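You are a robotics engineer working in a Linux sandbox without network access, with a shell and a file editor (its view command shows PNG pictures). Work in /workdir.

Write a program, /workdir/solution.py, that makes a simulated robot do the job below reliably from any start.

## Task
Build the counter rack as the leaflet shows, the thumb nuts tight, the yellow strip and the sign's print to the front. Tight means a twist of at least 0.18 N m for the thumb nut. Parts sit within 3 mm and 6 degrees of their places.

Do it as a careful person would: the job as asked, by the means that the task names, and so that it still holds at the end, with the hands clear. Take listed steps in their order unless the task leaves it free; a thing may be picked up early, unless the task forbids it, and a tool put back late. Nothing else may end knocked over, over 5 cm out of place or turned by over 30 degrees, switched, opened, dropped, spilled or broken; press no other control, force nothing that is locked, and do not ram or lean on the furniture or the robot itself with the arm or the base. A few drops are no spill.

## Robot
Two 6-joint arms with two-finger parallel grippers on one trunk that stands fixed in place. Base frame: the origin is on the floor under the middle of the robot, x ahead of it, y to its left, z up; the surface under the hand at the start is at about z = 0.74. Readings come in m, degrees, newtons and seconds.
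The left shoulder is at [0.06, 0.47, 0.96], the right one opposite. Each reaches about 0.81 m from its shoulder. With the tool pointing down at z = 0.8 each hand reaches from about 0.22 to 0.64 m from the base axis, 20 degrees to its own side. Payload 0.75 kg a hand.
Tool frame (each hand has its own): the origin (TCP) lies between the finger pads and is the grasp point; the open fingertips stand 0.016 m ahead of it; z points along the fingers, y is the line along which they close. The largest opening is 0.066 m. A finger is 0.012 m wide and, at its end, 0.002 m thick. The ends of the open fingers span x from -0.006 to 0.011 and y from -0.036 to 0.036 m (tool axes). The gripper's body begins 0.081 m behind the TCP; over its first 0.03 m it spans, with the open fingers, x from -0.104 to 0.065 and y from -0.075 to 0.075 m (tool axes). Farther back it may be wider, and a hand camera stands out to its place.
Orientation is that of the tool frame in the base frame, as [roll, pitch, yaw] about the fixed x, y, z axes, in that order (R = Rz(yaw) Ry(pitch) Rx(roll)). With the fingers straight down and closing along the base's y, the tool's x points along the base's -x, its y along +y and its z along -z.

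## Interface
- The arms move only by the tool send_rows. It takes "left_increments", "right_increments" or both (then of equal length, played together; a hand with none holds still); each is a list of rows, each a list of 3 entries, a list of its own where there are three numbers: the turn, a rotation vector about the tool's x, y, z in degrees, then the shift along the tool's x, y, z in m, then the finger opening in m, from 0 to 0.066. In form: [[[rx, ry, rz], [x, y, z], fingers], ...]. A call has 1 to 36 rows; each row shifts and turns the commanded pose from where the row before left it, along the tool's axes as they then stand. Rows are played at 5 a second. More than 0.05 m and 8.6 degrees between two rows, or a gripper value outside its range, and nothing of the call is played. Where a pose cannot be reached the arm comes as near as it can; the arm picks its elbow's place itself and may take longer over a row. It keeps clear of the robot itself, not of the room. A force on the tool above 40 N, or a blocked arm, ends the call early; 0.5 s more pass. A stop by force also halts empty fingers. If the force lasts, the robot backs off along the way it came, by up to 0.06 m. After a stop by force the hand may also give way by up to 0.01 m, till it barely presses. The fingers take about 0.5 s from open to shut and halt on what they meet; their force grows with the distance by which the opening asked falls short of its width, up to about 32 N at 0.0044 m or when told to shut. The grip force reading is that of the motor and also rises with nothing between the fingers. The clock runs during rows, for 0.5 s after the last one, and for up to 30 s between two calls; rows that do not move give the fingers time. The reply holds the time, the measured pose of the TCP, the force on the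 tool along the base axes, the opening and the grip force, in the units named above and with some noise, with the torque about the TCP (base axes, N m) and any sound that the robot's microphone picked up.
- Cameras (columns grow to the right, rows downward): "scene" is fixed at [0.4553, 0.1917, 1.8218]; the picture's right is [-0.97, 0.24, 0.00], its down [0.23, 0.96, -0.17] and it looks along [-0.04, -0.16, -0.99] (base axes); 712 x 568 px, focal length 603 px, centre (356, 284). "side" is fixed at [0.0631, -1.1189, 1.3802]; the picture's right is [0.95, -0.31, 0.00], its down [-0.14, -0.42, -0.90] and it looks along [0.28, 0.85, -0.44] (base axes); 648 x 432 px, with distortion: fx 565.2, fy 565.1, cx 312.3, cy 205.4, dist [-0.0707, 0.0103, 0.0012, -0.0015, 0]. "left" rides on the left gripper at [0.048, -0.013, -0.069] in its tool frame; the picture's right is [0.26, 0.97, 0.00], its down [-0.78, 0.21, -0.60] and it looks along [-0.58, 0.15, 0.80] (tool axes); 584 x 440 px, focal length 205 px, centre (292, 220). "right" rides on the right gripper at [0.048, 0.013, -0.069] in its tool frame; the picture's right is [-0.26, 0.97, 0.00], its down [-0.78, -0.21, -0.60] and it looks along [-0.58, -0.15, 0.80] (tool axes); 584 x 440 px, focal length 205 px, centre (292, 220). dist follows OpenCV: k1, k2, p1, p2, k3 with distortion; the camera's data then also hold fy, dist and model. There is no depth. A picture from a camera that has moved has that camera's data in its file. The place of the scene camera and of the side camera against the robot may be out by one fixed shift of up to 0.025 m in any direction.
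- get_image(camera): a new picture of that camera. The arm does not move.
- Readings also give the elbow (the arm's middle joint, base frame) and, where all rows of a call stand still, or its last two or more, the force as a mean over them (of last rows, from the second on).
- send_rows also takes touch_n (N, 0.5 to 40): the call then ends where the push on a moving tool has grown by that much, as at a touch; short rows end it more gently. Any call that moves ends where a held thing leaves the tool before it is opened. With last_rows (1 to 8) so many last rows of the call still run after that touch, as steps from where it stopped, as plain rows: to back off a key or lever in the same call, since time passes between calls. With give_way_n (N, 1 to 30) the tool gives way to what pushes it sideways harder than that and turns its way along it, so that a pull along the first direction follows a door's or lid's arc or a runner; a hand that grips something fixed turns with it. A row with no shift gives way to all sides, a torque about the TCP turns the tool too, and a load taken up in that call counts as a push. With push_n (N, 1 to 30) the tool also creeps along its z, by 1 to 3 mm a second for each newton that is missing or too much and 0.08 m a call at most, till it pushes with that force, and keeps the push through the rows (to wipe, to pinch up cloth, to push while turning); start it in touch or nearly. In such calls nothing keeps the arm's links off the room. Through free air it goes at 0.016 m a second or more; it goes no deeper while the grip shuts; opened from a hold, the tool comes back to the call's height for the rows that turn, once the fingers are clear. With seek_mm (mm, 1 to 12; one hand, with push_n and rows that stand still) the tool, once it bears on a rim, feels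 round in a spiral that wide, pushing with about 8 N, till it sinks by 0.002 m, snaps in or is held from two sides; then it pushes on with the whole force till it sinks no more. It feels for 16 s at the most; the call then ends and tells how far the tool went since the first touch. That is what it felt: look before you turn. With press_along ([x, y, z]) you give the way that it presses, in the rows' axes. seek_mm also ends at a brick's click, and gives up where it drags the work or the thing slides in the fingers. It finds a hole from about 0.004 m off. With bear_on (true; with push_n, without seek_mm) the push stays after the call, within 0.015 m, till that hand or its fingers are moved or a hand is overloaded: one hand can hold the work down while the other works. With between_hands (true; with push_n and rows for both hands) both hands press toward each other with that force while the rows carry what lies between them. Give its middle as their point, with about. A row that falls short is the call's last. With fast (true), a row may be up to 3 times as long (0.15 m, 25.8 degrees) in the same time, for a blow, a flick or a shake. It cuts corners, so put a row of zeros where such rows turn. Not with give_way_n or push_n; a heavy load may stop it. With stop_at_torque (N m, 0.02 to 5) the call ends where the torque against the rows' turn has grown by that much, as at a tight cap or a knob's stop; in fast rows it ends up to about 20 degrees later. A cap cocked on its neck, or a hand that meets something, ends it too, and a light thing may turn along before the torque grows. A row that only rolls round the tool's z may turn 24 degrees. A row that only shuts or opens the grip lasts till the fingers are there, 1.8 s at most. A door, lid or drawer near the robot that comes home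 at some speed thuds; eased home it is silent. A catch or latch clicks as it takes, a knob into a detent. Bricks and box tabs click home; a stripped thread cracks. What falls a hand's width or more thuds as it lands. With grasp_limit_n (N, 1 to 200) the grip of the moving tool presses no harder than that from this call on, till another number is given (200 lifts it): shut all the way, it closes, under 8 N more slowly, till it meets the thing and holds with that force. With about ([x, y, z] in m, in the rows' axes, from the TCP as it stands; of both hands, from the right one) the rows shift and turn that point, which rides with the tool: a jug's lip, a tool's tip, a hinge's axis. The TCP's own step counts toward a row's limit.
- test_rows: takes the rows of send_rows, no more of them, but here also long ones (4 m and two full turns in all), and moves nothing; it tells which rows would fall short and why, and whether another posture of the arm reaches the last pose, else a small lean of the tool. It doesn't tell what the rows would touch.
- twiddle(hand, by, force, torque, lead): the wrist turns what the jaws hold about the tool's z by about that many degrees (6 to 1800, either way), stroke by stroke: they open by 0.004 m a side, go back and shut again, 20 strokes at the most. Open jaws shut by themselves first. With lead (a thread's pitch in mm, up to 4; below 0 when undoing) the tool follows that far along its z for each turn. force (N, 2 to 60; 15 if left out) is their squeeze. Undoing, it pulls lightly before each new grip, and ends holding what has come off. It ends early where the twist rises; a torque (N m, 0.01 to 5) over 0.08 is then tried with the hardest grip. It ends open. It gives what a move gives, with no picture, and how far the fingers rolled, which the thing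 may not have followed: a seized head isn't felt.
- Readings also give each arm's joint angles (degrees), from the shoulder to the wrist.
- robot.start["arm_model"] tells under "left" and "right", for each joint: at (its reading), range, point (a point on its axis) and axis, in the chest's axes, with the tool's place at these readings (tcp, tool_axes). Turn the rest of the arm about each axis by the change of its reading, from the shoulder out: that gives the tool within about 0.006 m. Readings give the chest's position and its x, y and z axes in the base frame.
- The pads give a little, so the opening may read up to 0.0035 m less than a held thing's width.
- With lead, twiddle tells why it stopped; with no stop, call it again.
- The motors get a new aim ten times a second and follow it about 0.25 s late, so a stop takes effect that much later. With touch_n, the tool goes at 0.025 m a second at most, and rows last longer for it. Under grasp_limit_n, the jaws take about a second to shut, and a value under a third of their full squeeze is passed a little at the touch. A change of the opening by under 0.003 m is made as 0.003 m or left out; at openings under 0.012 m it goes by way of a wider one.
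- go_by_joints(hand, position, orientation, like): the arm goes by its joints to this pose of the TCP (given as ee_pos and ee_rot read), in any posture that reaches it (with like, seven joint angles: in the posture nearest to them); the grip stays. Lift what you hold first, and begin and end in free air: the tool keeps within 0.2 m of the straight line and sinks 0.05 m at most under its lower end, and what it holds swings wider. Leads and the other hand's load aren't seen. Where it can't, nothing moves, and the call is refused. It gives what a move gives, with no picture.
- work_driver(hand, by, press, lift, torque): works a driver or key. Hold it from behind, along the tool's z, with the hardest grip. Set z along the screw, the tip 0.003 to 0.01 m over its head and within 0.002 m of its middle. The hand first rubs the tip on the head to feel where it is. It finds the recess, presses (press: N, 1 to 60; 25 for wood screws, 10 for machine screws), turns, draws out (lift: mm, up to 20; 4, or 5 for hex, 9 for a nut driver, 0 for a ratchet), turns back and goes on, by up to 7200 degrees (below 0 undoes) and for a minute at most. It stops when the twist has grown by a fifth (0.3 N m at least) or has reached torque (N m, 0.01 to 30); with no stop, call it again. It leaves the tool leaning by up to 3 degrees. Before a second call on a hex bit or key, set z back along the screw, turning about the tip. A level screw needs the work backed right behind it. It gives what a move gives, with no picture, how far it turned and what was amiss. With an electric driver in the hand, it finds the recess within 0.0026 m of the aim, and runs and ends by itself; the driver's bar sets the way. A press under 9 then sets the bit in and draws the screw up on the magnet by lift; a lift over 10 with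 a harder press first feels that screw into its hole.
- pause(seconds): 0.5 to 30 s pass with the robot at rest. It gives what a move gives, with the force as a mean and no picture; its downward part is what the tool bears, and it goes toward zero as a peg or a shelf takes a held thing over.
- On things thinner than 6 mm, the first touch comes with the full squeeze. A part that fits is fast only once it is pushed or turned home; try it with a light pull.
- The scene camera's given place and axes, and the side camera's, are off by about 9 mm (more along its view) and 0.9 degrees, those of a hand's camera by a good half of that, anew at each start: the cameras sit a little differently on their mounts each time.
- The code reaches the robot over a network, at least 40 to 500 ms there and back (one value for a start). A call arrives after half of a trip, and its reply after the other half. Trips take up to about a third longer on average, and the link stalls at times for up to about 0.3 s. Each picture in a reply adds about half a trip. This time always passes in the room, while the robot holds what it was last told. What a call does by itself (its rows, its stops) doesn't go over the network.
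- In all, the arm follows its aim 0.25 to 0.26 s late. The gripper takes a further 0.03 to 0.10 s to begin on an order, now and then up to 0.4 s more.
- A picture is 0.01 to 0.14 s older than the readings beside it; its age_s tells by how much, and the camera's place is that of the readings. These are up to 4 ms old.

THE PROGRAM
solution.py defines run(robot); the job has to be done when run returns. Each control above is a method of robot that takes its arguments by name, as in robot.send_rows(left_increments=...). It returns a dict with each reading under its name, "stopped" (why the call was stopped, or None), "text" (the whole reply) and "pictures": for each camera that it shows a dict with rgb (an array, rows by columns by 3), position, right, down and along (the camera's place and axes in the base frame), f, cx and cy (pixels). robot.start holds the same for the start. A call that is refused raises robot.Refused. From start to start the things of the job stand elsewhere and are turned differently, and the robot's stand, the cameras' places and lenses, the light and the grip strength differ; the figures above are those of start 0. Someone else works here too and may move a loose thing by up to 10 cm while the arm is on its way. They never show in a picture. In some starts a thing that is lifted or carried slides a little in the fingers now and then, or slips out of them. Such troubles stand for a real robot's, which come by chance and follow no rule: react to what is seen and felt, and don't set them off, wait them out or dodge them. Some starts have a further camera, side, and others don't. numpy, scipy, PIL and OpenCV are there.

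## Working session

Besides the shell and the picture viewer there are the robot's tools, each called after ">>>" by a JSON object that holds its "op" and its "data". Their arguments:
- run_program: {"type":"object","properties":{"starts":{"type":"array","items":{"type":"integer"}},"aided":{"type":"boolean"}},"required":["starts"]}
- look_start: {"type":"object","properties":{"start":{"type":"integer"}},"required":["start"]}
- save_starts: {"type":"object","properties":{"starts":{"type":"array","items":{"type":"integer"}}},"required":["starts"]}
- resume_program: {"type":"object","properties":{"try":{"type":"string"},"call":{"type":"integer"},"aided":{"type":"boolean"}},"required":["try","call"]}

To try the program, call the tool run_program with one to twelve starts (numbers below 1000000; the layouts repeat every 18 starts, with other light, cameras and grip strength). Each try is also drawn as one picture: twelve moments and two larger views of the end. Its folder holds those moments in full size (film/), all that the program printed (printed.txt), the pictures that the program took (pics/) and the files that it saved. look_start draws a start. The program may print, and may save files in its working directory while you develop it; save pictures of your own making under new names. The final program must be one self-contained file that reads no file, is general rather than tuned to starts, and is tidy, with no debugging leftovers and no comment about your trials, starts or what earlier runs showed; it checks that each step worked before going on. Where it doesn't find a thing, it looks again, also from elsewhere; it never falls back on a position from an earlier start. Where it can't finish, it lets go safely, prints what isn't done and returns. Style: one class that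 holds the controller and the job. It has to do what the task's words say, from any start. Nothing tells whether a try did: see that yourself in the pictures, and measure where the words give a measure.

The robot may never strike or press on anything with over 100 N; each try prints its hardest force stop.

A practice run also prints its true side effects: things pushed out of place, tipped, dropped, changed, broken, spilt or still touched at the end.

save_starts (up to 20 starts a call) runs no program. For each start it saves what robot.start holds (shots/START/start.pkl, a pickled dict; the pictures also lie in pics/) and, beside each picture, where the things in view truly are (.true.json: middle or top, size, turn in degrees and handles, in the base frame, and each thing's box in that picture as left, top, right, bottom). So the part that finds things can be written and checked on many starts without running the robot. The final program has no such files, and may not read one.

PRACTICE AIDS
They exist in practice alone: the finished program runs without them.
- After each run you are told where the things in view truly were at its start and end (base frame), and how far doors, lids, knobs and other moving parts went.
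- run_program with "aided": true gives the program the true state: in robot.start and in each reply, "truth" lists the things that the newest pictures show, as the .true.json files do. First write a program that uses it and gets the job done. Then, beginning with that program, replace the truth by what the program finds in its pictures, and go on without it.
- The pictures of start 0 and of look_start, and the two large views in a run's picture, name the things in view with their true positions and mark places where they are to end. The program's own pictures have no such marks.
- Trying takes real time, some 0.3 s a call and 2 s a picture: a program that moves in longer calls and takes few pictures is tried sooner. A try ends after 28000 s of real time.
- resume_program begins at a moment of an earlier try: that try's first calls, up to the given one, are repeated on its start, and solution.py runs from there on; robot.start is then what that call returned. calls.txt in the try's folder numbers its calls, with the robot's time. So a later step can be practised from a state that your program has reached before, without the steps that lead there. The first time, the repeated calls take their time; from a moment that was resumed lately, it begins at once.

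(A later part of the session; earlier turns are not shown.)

View /workdir/tmp/a.png

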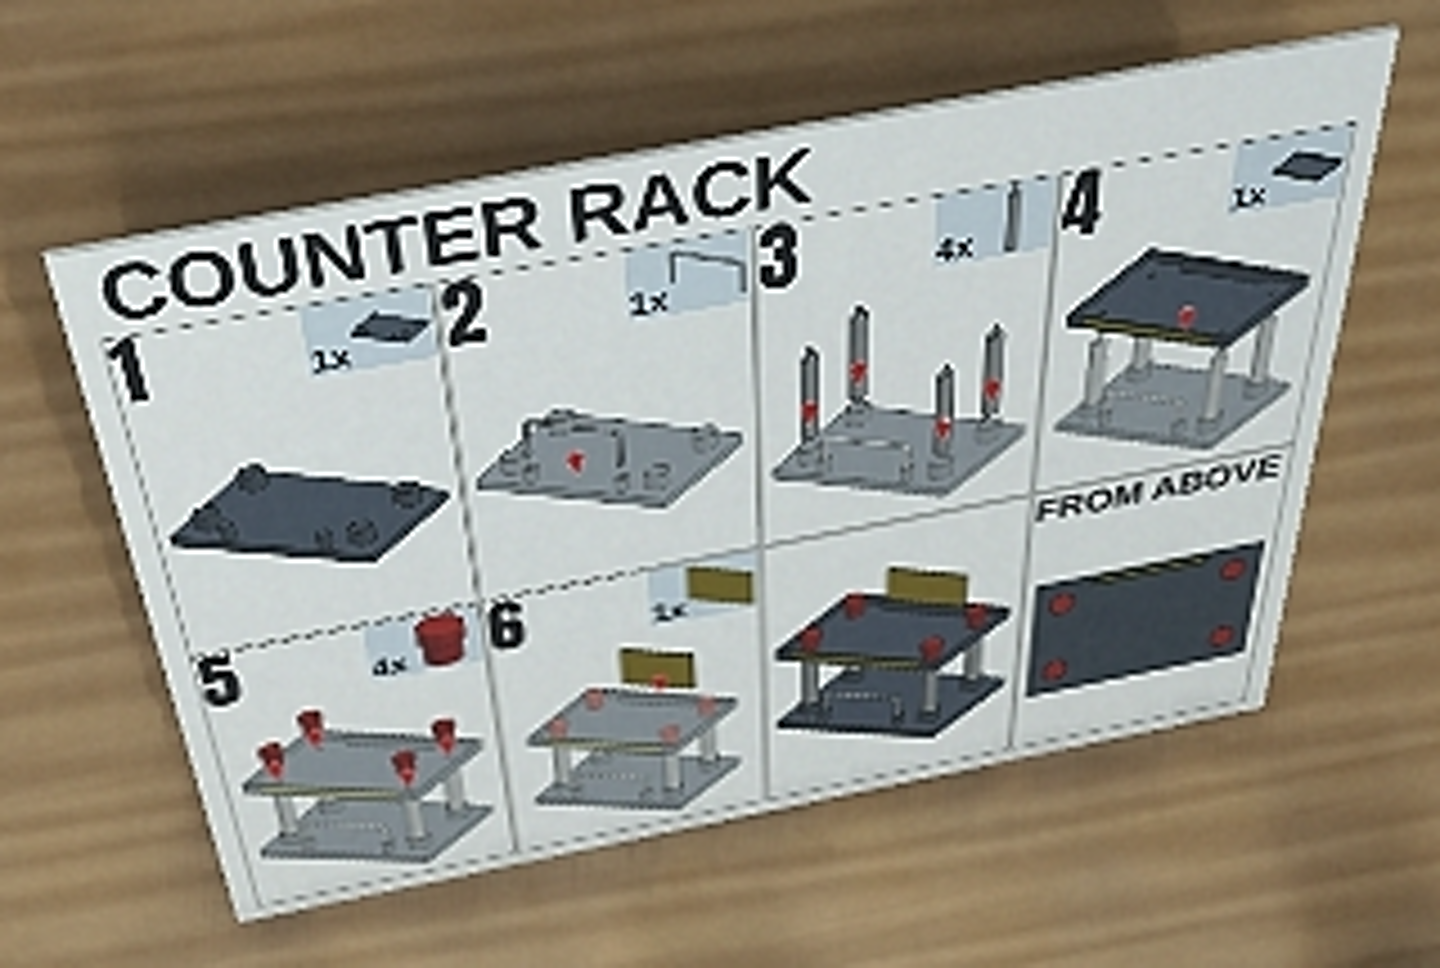

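View /workdir/tmp/b.png

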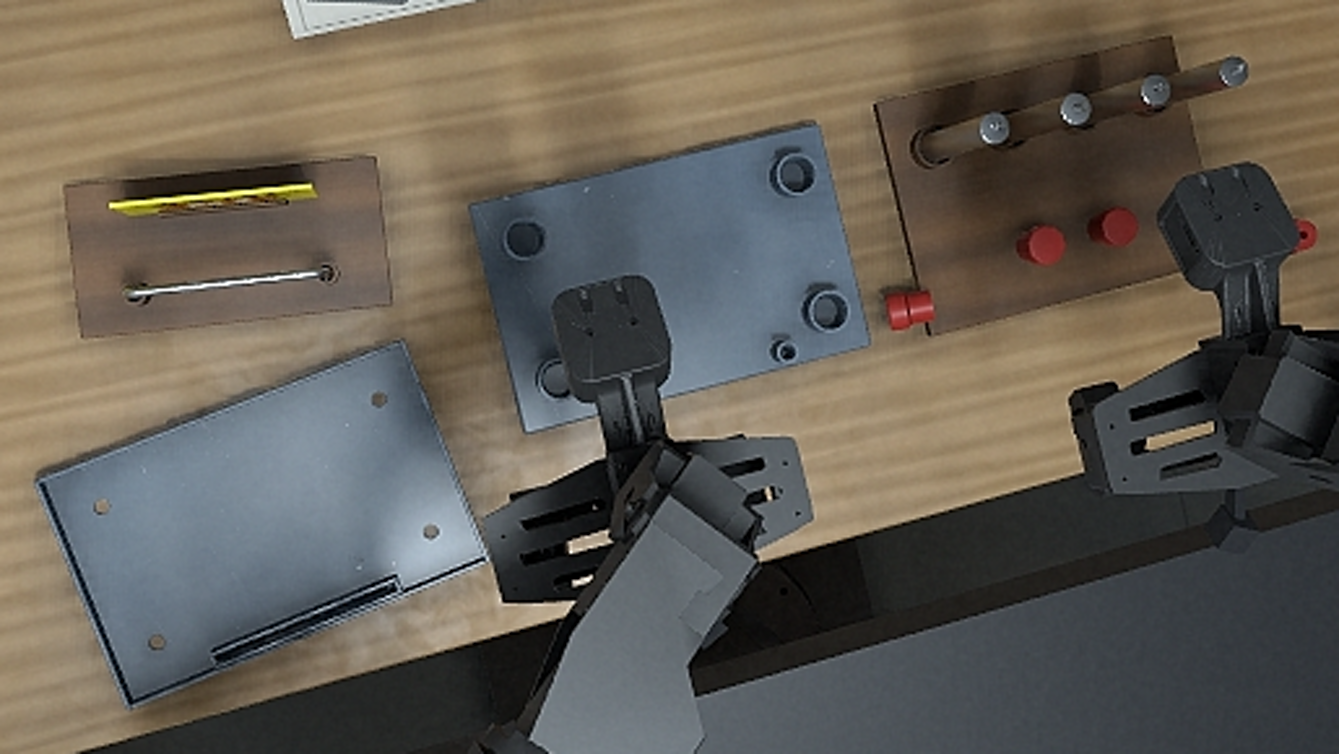

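```bash
cd /workdir; python3 - <<'E'
import json,glob,pickle
for s in range(18):
    T={}
    seen=set()
    for f in sorted(glob.glob(f'shots/{s}/pics/*.true.json')):
        for t in json.load(open(f))['things']:
            k=(t['name'],tuple(t['centre']))
            T[k]=t
    d=pickle.load(open(f'shots/{s}/start.pkl','rb'))
    print('== start',s,list(d['pictures']), d['left_ee_pos'],d['right_ee_pos'],d['chest position'])
    for k in sorted(T):
        t=T[k]
        print('   ',t['name'],t['centre'],t['size'],t['yaw'],t['tilt'],t['foot_top_z'], {a:b for a,b in t.items() if a not in('name','centre','size','yaw','tilt','foot_top_z','box')} or '')
E
```

```text
== start 0 ['scene', 'right', 'left', 'side'] [0.3324, 0.1218, 1.0025] [0.3215, -0.1485, 1.049] [-0.0, -0.0001, 0.9599]
    post board [0.438, -0.255, 0.752] [0.23, 0.17, 0.024] -90.0 0 [0.74, 0.764] 
    price sign [0.554, 0.308, 0.787] [0.12, 0.003, 0.075] -97.0 0 [0.75, 0.825] 
    rack base [0.438, 0.03, 0.759] [0.25, 0.16, 0.038] -90.0 0 [0.74, 0.778] 
    rack post [0.483, -0.339, 0.819] [0.02, 0.02, 0.138] -90.0 0 [0.75, 0.888] 
    rack post [0.483, -0.283, 0.819] [0.02, 0.02, 0.138] -90.0 0 [0.75, 0.888] 
    rack post [0.483, -0.227, 0.819] [0.02, 0.02, 0.138] -90.0 0 [0.75, 0.888] 
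    rack post [0.483, -0.171, 0.819] [0.02, 0.02, 0.138] -90.0 0 [0.75, 0.888] 
    sign board [0.526, 0.312, 0.757] [0.2, 0.1, 0.034] -97.0 0 [0.74, 0.774] 
    thumb nut [0.359, -0.423, 0.755] [0.028, 0.028, 0.031] 85.0 180 [0.74, 0.771] 
    thumb nut [0.377, -0.127, 0.757] [0.028, 0.028, 0.031] -148.0 106 [0.735, 0.779] 
    thumb nut [0.398, -0.283, 0.765] [0.028, 0.028, 0.031] 90.0 0 [0.75, 0.781] 
    thumb nut [0.398, -0.227, 0.765] [0.028, 0.028, 0.031] 90.0 0 [0.75, 0.781] 
    top pan [0.345, 0.331, 0.751] [0.25, 0.16, 0.022] 97.0 0 [0.74, 0.762] 
    wire guard [0.502, 0.315, 0.779] [0.126, 0.006, 0.058] -97.0 0 [0.75, 0.808] 
== start 1 ['scene', 'right', 'left', 'side'] [0.374, 0.187, 0.993] [0.3327, -0.1202, 1.0359] [-0.0001, 0.0, 0.9602]
    post board [0.488, -0.255, 0.752] [0.23, 0.17, 0.024] -90.0 0 [0.74, 0.764] 
    price sign [0.611, 0.31, 0.787] [0.12, 0.003, 0.075] -90.0 0 [0.75, 0.825] 
    rack base [0.488, 0.03, 0.759] [0.25, 0.16, 0.038] -90.0 0 [0.74, 0.778] 
    rack post [0.533, -0.339, 0.819] [0.02, 0.02, 0.138] -90.0 0 [0.75, 0.888] 
    rack post [0.533, -0.283, 0.819] [0.02, 0.02, 0.138] -90.0 0 [0.75, 0.888] 
    rack post [0.533, -0.227, 0.819] [0.02, 0.02, 0.138] -90.0 0 [0.75, 0.888] 
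    rack post [0.533, -0.171, 0.819] [0.02, 0.02, 0.138] -90.0 0 [0.75, 0.888] 
    sign board [0.583, 0.31, 0.757] [0.2, 0.1, 0.034] -90.0 0 [0.74, 0.774] 
    thumb nut [0.448, -0.339, 0.765] [0.028, 0.028, 0.031] 90.0 0 [0.75, 0.781] 
    thumb nut [0.448, -0.283, 0.765] [0.028, 0.028, 0.031] 90.0 0 [0.75, 0.781] 
    thumb nut [0.464, -0.222, 0.765] [0.028, 0.028, 0.031] 63.0 0 [0.75, 0.781] 
    thumb nut [0.468, -0.172, 0.765] [0.028, 0.028, 0.031] -110.0 0 [0.75, 0.781] 
    top pan [0.409, 0.32, 0.751] [0.25, 0.16, 0.022] -104.0 0 [0.74, 0.762] 
    wire guard [0.558, 0.31, 0.779] [0.126, 0.006, 0.058] -90.0 0 [0.75, 0.808] 
== start 2 ['scene', 'right', 'left', 'side'] [0.3154, 0.1618, 1.0828] [0.3214, -0.7229, 1.0354] [-0.0, 0.0001, 0.9598]
    price sign [0.672, 0.356, 0.787] [0.12, 0.003, 0.075] -94.0 0 [0.75, 0.825] 
    rack base [0.468, 0.025, 0.759] [0.25, 0.16, 0.038] 90.0 0 [0.74, 0.778] 
    rack post [0.581, -0.343, 0.819] [0.02, 0.02, 0.138] -90.0 0 [0.75, 0.888] 
    rack post [0.582, -0.287, 0.819] [0.02, 0.02, 0.138] -90.0 0 [0.75, 0.888] 
    rack post [0.582, -0.232, 0.819] [0.02, 0.02, 0.138] -90.0 0 [0.75, 0.888] 
    rack post [0.582, -0.176, 0.819] [0.02, 0.02, 0.138] -90.0 0 [0.75, 0.888] 
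    thumb nut [0.497, -0.231, 0.765] [0.028, 0.028, 0.031] 90.0 0 [0.75, 0.781] 
    thumb nut [0.503, -0.358, 0.765] [0.028, 0.028, 0.031] -37.0 0 [0.75, 0.781] 
    thumb nut [0.504, -0.28, 0.765] [0.028, 0.028, 0.031] -108.0 0 [0.75, 0.781] 
    thumb nut [0.515, -0.172, 0.765] [0.028, 0.028, 0.031] 161.0 0 [0.75, 0.781] 
    top pan [0.458, 0.314, 0.751] [0.25, 0.16, 0.022] -104.0 0 [0.74, 0.762] 
    wire guard [0.619, 0.36, 0.779] [0.126, 0.006, 0.058] -94.0 0 [0.75, 0.808] 
== start 3 ['scene', 'right', 'left', 'side'] [0.3192, 0.1531, 1.0188] [0.3774, -0.1792, 0.9754] [-0.0, -0.0, 0.9599]
    post board [0.478, -0.253, 0.752] [0.23, 0.17, 0.024] -92.0 0 [0.74, 0.764] 
    price sign [0.619, 0.35, 0.787] [0.12, 0.003, 0.075] -97.0 0 [0.75, 0.825] 
    rack base [0.488, 0.03, 0.759] [0.25, 0.16, 0.038] -90.0 0 [0.74, 0.778] 
    rack post [0.52, -0.338, 0.819] [0.02, 0.02, 0.138] -92.0 0 [0.75, 0.888] 
    rack post [0.522, -0.282, 0.819] [0.02, 0.02, 0.138] -92.0 0 [0.75, 0.888] 
    rack post [0.524, -0.226, 0.819] [0.02, 0.02, 0.138] -92.0 0 [0.75, 0.888] 
    rack post [0.526, -0.17, 0.819] [0.02, 0.02, 0.138] -92.0 0 [0.75, 0.888] 
    sign board [0.592, 0.353, 0.757] [0.2, 0.1, 0.034] -97.0 0 [0.74, 0.774] 
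    thumb nut [0.423, -0.15, 0.765] [0.028, 0.028, 0.031] 180.0 0 [0.75, 0.781] 
    thumb nut [0.435, -0.335, 0.765] [0.028, 0.028, 0.031] 88.0 0 [0.75, 0.781] 
    thumb nut [0.437, -0.279, 0.765] [0.028, 0.028, 0.031] 88.0 0 [0.75, 0.781] 
    thumb nut [0.439, -0.223, 0.765] [0.028, 0.028, 0.031] 88.0 0 [0.75, 0.781] 
    top pan [0.4, 0.32, 0.751] [0.25, 0.16, 0.022] 94.0 0 [0.74, 0.762] 
    wire guard [0.567, 0.357, 0.779] [0.126, 0.006, 0.058] -97.0 0 [0.75, 0.808] 
== start 4 ['scene', 'right', 'left', 'side'] [0.4576, 0.3383, 1.0289] [0.3451, -0.0766, 0.9768] [0.0001, 0.0001, 0.96]
    counter rack leaflet [0.698, 0.08, 0.873] [0.42, 0.193, 0.265] -90.0 0 [0.74, 1.005] 
    post board [0.388, -0.205, 0.752] [0.23, 0.17, 0.024] -90.0 0 [0.74, 0.764] 
    price sign [0.54, 0.425, 0.787] [0.12, 0.003, 0.075] -100.0 0 [0.75, 0.825] 
    rack base [0.355, 0.11, 0.759] [0.25, 0.16, 0.038] -88.0 0 [0.74, 0.778] 
    rack post [0.433, -0.289, 0.819] [0.02, 0.02, 0.138] -90.0 0 [0.75, 0.888] 
    rack post [0.433, -0.233, 0.819] [0.02, 0.02, 0.138] -90.0 0 [0.75, 0.888] 
    rack post [0.433, -0.177, 0.819] [0.02, 0.02, 0.138] -90.0 0 [0.75, 0.888] 
    rack post [0.433, -0.121, 0.819] [0.02, 0.02, 0.138] -90.0 0 [0.75, 0.888] 
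    sign board [0.513, 0.43, 0.757] [0.2, 0.1, 0.034] -100.0 0 [0.74, 0.774] 
    thumb nut [0.348, -0.289, 0.765] [0.028, 0.028, 0.031] 90.0 0 [0.75, 0.781] 
    thumb nut [0.348, -0.233, 0.765] [0.028, 0.028, 0.031] 90.0 0 [0.75, 0.781] 
    thumb nut [0.357, -0.111, 0.765] [0.028, 0.028, 0.031] 81.0 0 [0.75, 0.781] 
    thumb nut [0.365, -0.184, 0.765] [0.028, 0.028, 0.031] 111.0 0 [0.75, 0.781] 
    top pan [0.331, 0.383, 0.751] [0.25, 0.16, 0.022] -93.0 0 [0.74, 0.762] 
    wire guard [0.488, 0.434, 0.779] [0.126, 0.006, 0.058] -100.0 0 [0.75, 0.808] 
== start 5 ['scene', 'right', 'left', 'side'] [0.3792, 0.1764, 0.9899] [0.32, -0.7235, 1.0252] [-0.0, 0.0001, 0.9601]
    price sign [0.606, 0.308, 0.787] [0.12, 0.003, 0.075] -93.0 0 [0.75, 0.825] 
    rack base [0.419, 0.039, 0.759] [0.25, 0.16, 0.038] -113.0 0 [0.74, 0.778] 
    rack post [0.533, -0.339, 0.819] [0.02, 0.02, 0.138] -90.0 0 [0.75, 0.888] 
    rack post [0.533, -0.283, 0.819] [0.02, 0.02, 0.138] -90.0 0 [0.75, 0.888] 
    rack post [0.533, -0.227, 0.819] [0.02, 0.02, 0.138] -90.0 0 [0.75, 0.888] 
    rack post [0.533, -0.171, 0.819] [0.02, 0.02, 0.138] -90.0 0 [0.75, 0.888] 
    sign board [0.578, 0.31, 0.757] [0.2, 0.1, 0.034] -93.0 0 [0.74, 0.774] 
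    thumb nut [0.448, -0.283, 0.765] [0.028, 0.028, 0.031] 90.0 0 [0.75, 0.781] 
    thumb nut [0.456, -0.222, 0.765] [0.028, 0.028, 0.031] 175.0 0 [0.75, 0.781] 
    thumb nut [0.46, -0.366, 0.765] [0.028, 0.028, 0.031] 54.0 0 [0.75, 0.781] 
    thumb nut [0.463, -0.157, 0.765] [0.028, 0.028, 0.031] -139.0 0 [0.75, 0.781] 
    top pan [0.402, 0.333, 0.751] [0.25, 0.16, 0.022] -85.0 0 [0.74, 0.762] 
    wire guard [0.553, 0.311, 0.779] [0.126, 0.006, 0.058] -93.0 0 [0.75, 0.808] 
== start 6 ['scene', 'right', 'left', 'side'] [0.3178, 0.1567, 1.0803] [0.3949, -0.135, 0.9543] [0.0, 0.0001, 0.9599]
    counter rack leaflet [0.748, 0.08, 0.873] [0.42, 0.193, 0.265] -90.0 0 [0.74, 1.005] 
    post board [0.432, -0.208, 0.752] [0.23, 0.17, 0.024] -87.0 0 [0.74, 0.764] 
    price sign [0.575, 0.414, 0.787] [0.12, 0.003, 0.075] -87.0 0 [0.75, 0.825] 
    rack base [0.404, 0.093, 0.759] [0.25, 0.16, 0.038] -91.0 0 [0.74, 0.778] 
    rack post [0.472, -0.121, 0.819] [0.02, 0.02, 0.138] -87.0 0 [0.75, 0.888] 
    rack post [0.476, -0.177, 0.819] [0.02, 0.02, 0.138] -87.0 0 [0.75, 0.888] 
    rack post [0.479, -0.233, 0.819] [0.02, 0.02, 0.138] -87.0 0 [0.75, 0.888] 
    rack post [0.482, -0.289, 0.819] [0.02, 0.02, 0.138] -87.0 0 [0.75, 0.888] 
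    thumb nut [0.388, -0.126, 0.765] [0.028, 0.028, 0.031] 93.0 0 [0.75, 0.781] 
    thumb nut [0.391, -0.182, 0.765] [0.028, 0.028, 0.031] 93.0 0 [0.75, 0.781] 
    thumb nut [0.394, -0.238, 0.765] [0.028, 0.028, 0.031] 93.0 0 [0.75, 0.781] 
    thumb nut [0.417, -0.31, 0.765] [0.028, 0.028, 0.031] -112.0 0 [0.75, 0.781] 
    top pan [0.359, 0.409, 0.751] [0.25, 0.16, 0.022] -79.0 0 [0.74, 0.762] 
    wire guard [0.522, 0.412, 0.779] [0.126, 0.006, 0.058] -87.0 0 [0.75, 0.808] 
== start 7 ['scene', 'right', 'left', 'side'] [0.3217, 0.149, 1.0618] [0.3423, -0.0914, 1.0327] [0.0002, 0.0001, 0.9599]
    post board [0.479, -0.205, 0.752] [0.23, 0.17, 0.024] -87.0 0 [0.74, 0.764] 
    price sign [0.638, 0.416, 0.787] [0.12, 0.003, 0.075] -75.0 0 [0.75, 0.825] 
    rack base [0.488, 0.08, 0.759] [0.25, 0.16, 0.038] -90.0 0 [0.74, 0.778] 
    rack post [0.52, -0.119, 0.819] [0.02, 0.02, 0.138] -87.0 0 [0.75, 0.888] 
    rack post [0.523, -0.175, 0.819] [0.02, 0.02, 0.138] -87.0 0 [0.75, 0.888] 
    rack post [0.526, -0.23, 0.819] [0.02, 0.02, 0.138] -87.0 0 [0.75, 0.888] 
    rack post [0.528, -0.286, 0.819] [0.02, 0.02, 0.138] -87.0 0 [0.75, 0.888] 
    thumb nut [0.435, -0.123, 0.765] [0.028, 0.028, 0.031] 93.0 0 [0.75, 0.781] 
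    thumb nut [0.438, -0.179, 0.765] [0.028, 0.028, 0.031] 93.0 0 [0.75, 0.781] 
    thumb nut [0.444, -0.291, 0.765] [0.028, 0.028, 0.031] 93.0 0 [0.75, 0.781] 
    thumb nut [0.457, -0.237, 0.765] [0.028, 0.028, 0.031] 117.0 0 [0.75, 0.781] 
    top pan [0.391, 0.353, 0.751] [0.25, 0.16, 0.022] -89.0 0 [0.74, 0.762] 
    wire guard [0.587, 0.402, 0.779] [0.126, 0.006, 0.058] -75.0 0 [0.75, 0.808] 
== start 8 ['scene', 'right', 'left', 'side'] [0.3352, 0.1148, 1.0338] [0.3624, -0.2092, 0.9926] [-0.0002, -0.0, 0.96]
    post board [0.538, -0.255, 0.752] [0.23, 0.17, 0.024] -90.0 0 [0.74, 0.764] 
    price sign [0.661, 0.31, 0.787] [0.12, 0.003, 0.075] -90.0 0 [0.75, 0.825] 
    rack base [0.479, 0.029, 0.759] [0.25, 0.16, 0.038] 100.0 0 [0.74, 0.778] 
    rack post [0.583, -0.339, 0.819] [0.02, 0.02, 0.138] -90.0 0 [0.75, 0.888] 
    rack post [0.583, -0.283, 0.819] [0.02, 0.02, 0.138] -90.0 0 [0.75, 0.888] 
    rack post [0.583, -0.227, 0.819] [0.02, 0.02, 0.138] -90.0 0 [0.75, 0.888] 
    rack post [0.583, -0.171, 0.819] [0.02, 0.02, 0.138] -90.0 0 [0.75, 0.888] 
    thumb nut [0.498, -0.339, 0.765] [0.028, 0.028, 0.031] 90.0 0 [0.75, 0.781] 
    thumb nut [0.498, -0.283, 0.765] [0.028, 0.028, 0.031] 90.0 0 [0.75, 0.781] 
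    thumb nut [0.498, -0.227, 0.765] [0.028, 0.028, 0.031] 90.0 0 [0.75, 0.781] 
    thumb nut [0.498, -0.171, 0.765] [0.028, 0.028, 0.031] 90.0 0 [0.75, 0.781] 
    top pan [0.459, 0.332, 0.751] [0.25, 0.16, 0.022] 77.0 0 [0.74, 0.762] 
    wire guard [0.608, 0.31, 0.779] [0.126, 0.006, 0.058] -90.0 0 [0.75, 0.808] 
== start 9 ['scene', 'right', 'left', 'side'] [0.4621, 0.3703, 1.0028] [0.3429, -0.0876, 0.9993] [0.0001, -0.0001, 0.9598]
    counter rack leaflet [0.748, 0.13, 0.873] [0.42, 0.193, 0.265] -90.0 0 [0.74, 1.005] 
    post board [0.429, -0.155, 0.752] [0.23, 0.17, 0.024] -94.0 0 [0.74, 0.764] 
    price sign [0.574, 0.463, 0.787] [0.12, 0.003, 0.075] -77.0 0 [0.75, 0.825] 
    rack base [0.438, 0.13, 0.759] [0.25, 0.16, 0.038] -90.0 0 [0.74, 0.778] 
    rack post [0.469, -0.242, 0.819] [0.02, 0.02, 0.138] -94.0 0 [0.75, 0.888] 
    rack post [0.472, -0.186, 0.819] [0.02, 0.02, 0.138] -94.0 0 [0.75, 0.888] 
    rack post [0.476, -0.13, 0.819] [0.02, 0.02, 0.138] -94.0 0 [0.75, 0.888] 
    rack post [0.48, -0.074, 0.819] [0.02, 0.02, 0.138] -94.0 0 [0.75, 0.888] 
    sign board [0.547, 0.457, 0.757] [0.2, 0.1, 0.034] -77.0 0 [0.74, 0.774] 
    thumb nut [0.372, -0.262, 0.765] [0.028, 0.028, 0.031] 53.0 0 [0.75, 0.781] 
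    thumb nut [0.388, -0.18, 0.765] [0.028, 0.028, 0.031] 86.0 0 [0.75, 0.781] 
    thumb nut [0.391, -0.124, 0.765] [0.028, 0.028, 0.031] 86.0 0 [0.75, 0.781] 
    thumb nut [0.395, -0.068, 0.765] [0.028, 0.028, 0.031] 86.0 0 [0.75, 0.781] 
    top pan [0.366, 0.434, 0.751] [0.25, 0.16, 0.022] -90.0 0 [0.74, 0.762] 
    wire guard [0.522, 0.451, 0.779] [0.126, 0.006, 0.058] -77.0 0 [0.75, 0.808] 
== start 10 ['scene', 'right', 'left', 'side'] [0.328, 0.1334, 1.0599] [0.4211, -0.7621, 1.0136] [-0.0, 0.0, 0.9598]
    price sign [0.658, 0.384, 0.787] [0.12, 0.003, 0.075] -91.0 0 [0.75, 0.825] 
    rack base [0.538, 0.08, 0.759] [0.25, 0.16, 0.038] -90.0 0 [0.74, 0.778] 
    rack post [0.583, -0.289, 0.819] [0.02, 0.02, 0.138] -90.0 0 [0.75, 0.888] 
    rack post [0.583, -0.233, 0.819] [0.02, 0.02, 0.138] -90.0 0 [0.75, 0.888] 
    rack post [0.583, -0.177, 0.819] [0.02, 0.02, 0.138] -90.0 0 [0.75, 0.888] 
    rack post [0.583, -0.121, 0.819] [0.02, 0.02, 0.138] -90.0 0 [0.75, 0.888] 
    thumb nut [0.498, -0.289, 0.765] [0.028, 0.028, 0.031] 90.0 0 [0.75, 0.781] 
    thumb nut [0.498, -0.233, 0.765] [0.028, 0.028, 0.031] 90.0 0 [0.75, 0.781] 
    thumb nut [0.498, -0.177, 0.765] [0.028, 0.028, 0.031] 90.0 0 [0.75, 0.781] 
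    thumb nut [0.509, -0.125, 0.765] [0.028, 0.028, 0.031] -80.0 0 [0.75, 0.781] 
    top pan [0.454, 0.426, 0.751] [0.25, 0.16, 0.022] -85.0 0 [0.74, 0.762] 
    wire guard [0.605, 0.385, 0.779] [0.126, 0.006, 0.058] -91.0 0 [0.75, 0.808] 
== start 11 ['scene', 'right', 'left', 'side'] [0.3737, 0.1874, 0.9905] [0.3981, -0.1279, 0.9551] [0.0001, -0.0001, 0.96]
    counter rack leaflet [0.798, 0.03, 0.873] [0.42, 0.193, 0.265] -90.0 0 [0.74, 1.005] 
    post board [0.488, -0.255, 0.752] [0.23, 0.17, 0.024] -90.0 0 [0.74, 0.764] 
    price sign [0.622, 0.363, 0.787] [0.12, 0.003, 0.075] -86.0 0 [0.75, 0.825] 
    rack base [0.427, 0.042, 0.759] [0.25, 0.16, 0.038] -81.0 0 [0.74, 0.778] 
    rack post [0.533, -0.339, 0.819] [0.02, 0.02, 0.138] -90.0 0 [0.75, 0.888] 
    rack post [0.533, -0.283, 0.819] [0.02, 0.02, 0.138] -90.0 0 [0.75, 0.888] 
    rack post [0.533, -0.227, 0.819] [0.02, 0.02, 0.138] -90.0 0 [0.75, 0.888] 
    rack post [0.533, -0.171, 0.819] [0.02, 0.02, 0.138] -90.0 0 [0.75, 0.888] 
    sign board [0.594, 0.361, 0.757] [0.2, 0.1, 0.034] -86.0 0 [0.74, 0.774] 
    thumb nut [0.446, -0.271, 0.765] [0.028, 0.028, 0.031] -99.0 0 [0.75, 0.781] 
    thumb nut [0.45, -0.352, 0.765] [0.028, 0.028, 0.031] 78.0 0 [0.75, 0.781] 
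    thumb nut [0.456, -0.203, 0.765] [0.028, 0.028, 0.031] -153.0 0 [0.75, 0.781] 
    thumb nut [0.465, -0.094, 0.755] [0.028, 0.028, 0.031] -103.0 180 [0.74, 0.771] 
    top pan [0.43, 0.382, 0.751] [0.25, 0.16, 0.022] -90.0 0 [0.74, 0.762] 
    wire guard [0.569, 0.359, 0.779] [0.126, 0.006, 0.058] -86.0 0 [0.75, 0.808] 
== start 12 ['scene', 'right', 'left', 'side'] [0.2711, 0.1032, 1.0611] [0.4142, -0.2143, 0.9977] [-0.0, -0.0001, 0.9601]
    post board [0.488, -0.255, 0.752] [0.23, 0.17, 0.024] -90.0 0 [0.74, 0.764] 
    price sign [0.611, 0.31, 0.787] [0.12, 0.003, 0.075] -90.0 0 [0.75, 0.825] 
    rack base [0.488, 0.03, 0.759] [0.25, 0.16, 0.038] -90.0 0 [0.74, 0.778] 
    rack post [0.533, -0.339, 0.819] [0.02, 0.02, 0.138] -90.0 0 [0.75, 0.888] 
    rack post [0.533, -0.283, 0.819] [0.02, 0.02, 0.138] -90.0 0 [0.75, 0.888] 
    rack post [0.533, -0.227, 0.819] [0.02, 0.02, 0.138] -90.0 0 [0.75, 0.888] 
    rack post [0.533, -0.171, 0.819] [0.02, 0.02, 0.138] -90.0 0 [0.75, 0.888] 
    thumb nut [0.406, -0.144, 0.765] [0.028, 0.028, 0.031] -22.0 0 [0.75, 0.781] 
    thumb nut [0.447, -0.202, 0.765] [0.028, 0.028, 0.031] -75.0 0 [0.75, 0.781] 
    thumb nut [0.456, -0.362, 0.765] [0.028, 0.028, 0.031] 25.0 0 [0.75, 0.781] 
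    thumb nut [0.463, -0.274, 0.765] [0.028, 0.028, 0.031] -175.0 0 [0.75, 0.781] 
    top pan [0.423, 0.391, 0.751] [0.25, 0.16, 0.022] -86.0 0 [0.74, 0.762] 
    wire guard [0.558, 0.31, 0.779] [0.126, 0.006, 0.058] -90.0 0 [0.75, 0.808] 
== start 13 ['scene', 'right', 'left', 'side'] [0.3754, 0.2401, 1.024] [0.3438, -0.6969, 1.0206] [0.0001, -0.0001, 0.9601]
    price sign [0.665, 0.373, 0.787] [0.12, 0.003, 0.075] -91.0 0 [0.75, 0.825] 
    rack base [0.538, 0.08, 0.759] [0.25, 0.16, 0.038] -90.0 0 [0.74, 0.778] 
    rack post [0.583, -0.289, 0.819] [0.02, 0.02, 0.138] -90.0 0 [0.75, 0.888] 
    rack post [0.583, -0.233, 0.819] [0.02, 0.02, 0.138] -90.0 0 [0.75, 0.888] 
    rack post [0.583, -0.177, 0.819] [0.02, 0.02, 0.138] -90.0 0 [0.75, 0.888] 
    rack post [0.583, -0.121, 0.819] [0.02, 0.02, 0.138] -90.0 0 [0.75, 0.888] 
    sign board [0.637, 0.374, 0.757] [0.2, 0.1, 0.034] -91.0 0 [0.74, 0.774] 
    thumb nut [0.487, -0.154, 0.765] [0.028, 0.028, 0.031] 44.0 0 [0.75, 0.781] 
    thumb nut [0.498, -0.316, 0.765] [0.028, 0.028, 0.031] 144.0 0 [0.75, 0.781] 
    thumb nut [0.498, -0.233, 0.765] [0.028, 0.028, 0.031] 90.0 0 [0.75, 0.781] 
    thumb nut [0.502, -0.101, 0.765] [0.028, 0.028, 0.031] -42.0 0 [0.75, 0.781] 
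    top pan [0.472, 0.362, 0.751] [0.25, 0.16, 0.022] -90.0 0 [0.74, 0.762] 
    wire guard [0.612, 0.375, 0.779] [0.126, 0.006, 0.058] -91.0 0 [0.75, 0.808] 
== start 14 ['scene', 'right', 'left', 'side'] [0.3712, 0.1922, 1.0161] [0.3616, -0.6702, 0.9785] [-0.0, 0.0001, 0.96]
    price sign [0.607, 0.404, 0.787] [0.12, 0.003, 0.075] -93.0 0 [0.75, 0.825] 
    rack base [0.488, 0.13, 0.759] [0.25, 0.16, 0.038] -90.0 0 [0.74, 0.778] 
    rack post [0.533, -0.239, 0.819] [0.02, 0.02, 0.138] -90.0 0 [0.75, 0.888] 
    rack post [0.533, -0.183, 0.819] [0.02, 0.02, 0.138] -90.0 0 [0.75, 0.888] 
    rack post [0.533, -0.127, 0.819] [0.02, 0.02, 0.138] -90.0 0 [0.75, 0.888] 
    rack post [0.533, -0.071, 0.819] [0.02, 0.02, 0.138] -90.0 0 [0.75, 0.888] 
    sign board [0.579, 0.406, 0.757] [0.2, 0.1, 0.034] -93.0 0 [0.74, 0.774] 
    thumb nut [0.448, -0.239, 0.765] [0.028, 0.028, 0.031] 90.0 0 [0.75, 0.781] 
    thumb nut [0.448, -0.183, 0.765] [0.028, 0.028, 0.031] 90.0 0 [0.75, 0.781] 
    thumb nut [0.448, -0.127, 0.765] [0.028, 0.028, 0.031] 90.0 0 [0.75, 0.781] 
    thumb nut [0.45, -0.048, 0.765] [0.028, 0.028, 0.031] 50.0 0 [0.75, 0.781] 
    top pan [0.421, 0.465, 0.751] [0.25, 0.16, 0.022] -87.0 0 [0.74, 0.762] 
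    wire guard [0.554, 0.407, 0.779] [0.126, 0.006, 0.058] -93.0 0 [0.75, 0.808] 
== start 15 ['scene', 'right', 'left', 'side'] [0.3369, 0.1099, 1.0026] [0.3281, -0.1339, 1.0304] [0.0, 0.0, 0.9599]
    post board [0.488, -0.255, 0.752] [0.23, 0.17, 0.024] -90.0 0 [0.74, 0.764] 
    price sign [0.602, 0.311, 0.787] [0.12, 0.003, 0.075] -91.0 0 [0.75, 0.825] 
    rack base [0.459, 0.051, 0.759] [0.25, 0.16, 0.038] -90.0 0 [0.74, 0.778] 
    rack post [0.533, -0.339, 0.819] [0.02, 0.02, 0.138] -90.0 0 [0.75, 0.888] 
    rack post [0.533, -0.283, 0.819] [0.02, 0.02, 0.138] -90.0 0 [0.75, 0.888] 
    rack post [0.533, -0.227, 0.819] [0.02, 0.02, 0.138] -90.0 0 [0.75, 0.888] 
    rack post [0.533, -0.171, 0.819] [0.02, 0.02, 0.138] -90.0 0 [0.75, 0.888] 
    sign board [0.574, 0.312, 0.757] [0.2, 0.1, 0.034] -91.0 0 [0.74, 0.774] 
    thumb nut [0.448, -0.339, 0.765] [0.028, 0.028, 0.031] 90.0 0 [0.75, 0.781] 
    thumb nut [0.448, -0.227, 0.765] [0.028, 0.028, 0.031] 90.0 0 [0.75, 0.781] 
    thumb nut [0.448, -0.171, 0.765] [0.028, 0.028, 0.031] 90.0 0 [0.75, 0.781] 
    thumb nut [0.462, -0.292, 0.765] [0.028, 0.028, 0.031] 34.0 0 [0.75, 0.781] 
    top pan [0.4, 0.39, 0.751] [0.25, 0.16, 0.022] -98.0 0 [0.74, 0.762] 
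    wire guard [0.549, 0.312, 0.779] [0.126, 0.006, 0.058] -91.0 0 [0.75, 0.808] 
== start 16 ['scene', 'right', 'left', 'side'] [0.3824, 0.169, 0.9835] [0.3238, -0.1427, 1.0195] [-0.0001, 0.0001, 0.96]
    post board [0.488, -0.255, 0.752] [0.23, 0.17, 0.024] -90.0 0 [0.74, 0.764] 
    price sign [0.608, 0.31, 0.787] [0.12, 0.003, 0.075] -90.0 0 [0.75, 0.825] 
    rack base [0.488, 0.03, 0.759] [0.25, 0.16, 0.038] -90.0 0 [0.74, 0.778] 
    rack post [0.533, -0.339, 0.819] [0.02, 0.02, 0.138] -90.0 0 [0.75, 0.888] 
    rack post [0.533, -0.283, 0.819] [0.02, 0.02, 0.138] -90.0 0 [0.75, 0.888] 
    rack post [0.533, -0.227, 0.819] [0.02, 0.02, 0.138] -90.0 0 [0.75, 0.888] 
    rack post [0.533, -0.171, 0.819] [0.02, 0.02, 0.138] -90.0 0 [0.75, 0.888] 
    sign board [0.58, 0.31, 0.757] [0.2, 0.1, 0.034] -90.0 0 [0.74, 0.774] 
    thumb nut [0.448, -0.339, 0.765] [0.028, 0.028, 0.031] 90.0 0 [0.75, 0.781] 
    thumb nut [0.448, -0.171, 0.765] [0.028, 0.028, 0.031] 90.0 0 [0.75, 0.781] 
    thumb nut [0.457, -0.284, 0.765] [0.028, 0.028, 0.031] 144.0 0 [0.75, 0.781] 
    thumb nut [0.459, -0.217, 0.765] [0.028, 0.028, 0.031] -172.0 0 [0.75, 0.781] 
    top pan [0.401, 0.394, 0.751] [0.25, 0.16, 0.022] -91.0 0 [0.74, 0.762] 
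    wire guard [0.555, 0.31, 0.779] [0.126, 0.006, 0.058] -90.0 0 [0.75, 0.808] 
== start 17 ['scene', 'right', 'left', 'side'] [0.3348, 0.1155, 1.0016] [0.3256, -0.1399, 1.0611] [0.0, 0.0, 0.9599]
    post board [0.478, -0.262, 0.752] [0.23, 0.17, 0.024] -91.0 0 [0.74, 0.764] 
    price sign [0.631, 0.361, 0.787] [0.12, 0.003, 0.075] -111.0 0 [0.75, 0.825] 
    rack base [0.488, 0.03, 0.759] [0.25, 0.16, 0.038] -90.0 0 [0.74, 0.778] 
    rack post [0.522, -0.347, 0.819] [0.02, 0.02, 0.138] -91.0 0 [0.75, 0.888] 
    rack post [0.522, -0.291, 0.819] [0.02, 0.02, 0.138] -91.0 0 [0.75, 0.888] 
    rack post [0.523, -0.235, 0.819] [0.02, 0.02, 0.138] -91.0 0 [0.75, 0.888] 
    rack post [0.523, -0.179, 0.819] [0.02, 0.02, 0.138] -91.0 0 [0.75, 0.888] 
    thumb nut [0.427, -0.185, 0.765] [0.028, 0.028, 0.031] -128.0 0 [0.75, 0.781] 
    thumb nut [0.437, -0.346, 0.765] [0.028, 0.028, 0.031] 89.0 0 [0.75, 0.781] 
    thumb nut [0.437, -0.29, 0.765] [0.028, 0.028, 0.031] 89.0 0 [0.75, 0.781] 
    thumb nut [0.438, -0.234, 0.765] [0.028, 0.028, 0.031] 89.0 0 [0.75, 0.781] 
    top pan [0.416, 0.344, 0.751] [0.25, 0.16, 0.022] -88.0 0 [0.74, 0.762] 
    wire guard [0.581, 0.381, 0.779] [0.126, 0.006, 0.058] -111.0 0 [0.75, 0.808] 
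```

```bash
cd /workdir; python3 - <<'E'
import cv2,numpy as np
for g in range(3):
    ims=[]
    for s in range(g*6,g*6+6):
        im=cv2.imread(f'shots/{s}/pics/000_scene.png')
        print(s,im.shape)
        im=cv2.resize(im,(640,510))
        cv2.putText(im,str(s),(10,30),0,1,(0,255,255),2)
        ims.append(im)
    cv2.imwrite(f'tmp/m{g}.png',np.vstack([np.hstack(ims[:3]),np.hstack(ims[3:])]))
E
```

```text
0 (568, 712, 3)
1 (568, 712, 3)
2 (568, 712, 3)
3 (568, 712, 3)
4 (568, 712, 3)
5 (568, 712, 3)
6 (568, 712, 3)
7 (568, 712, 3)
8 (568, 712, 3)
9 (568, 712, 3)
10 (568, 712, 3)
11 (568, 712, 3)
12 (568, 712, 3)
13 (568, 712, 3)
14 (568, 712, 3)
15 (568, 712, 3)
16 (568, 712, 3)
17 (568, 712, 3)
```

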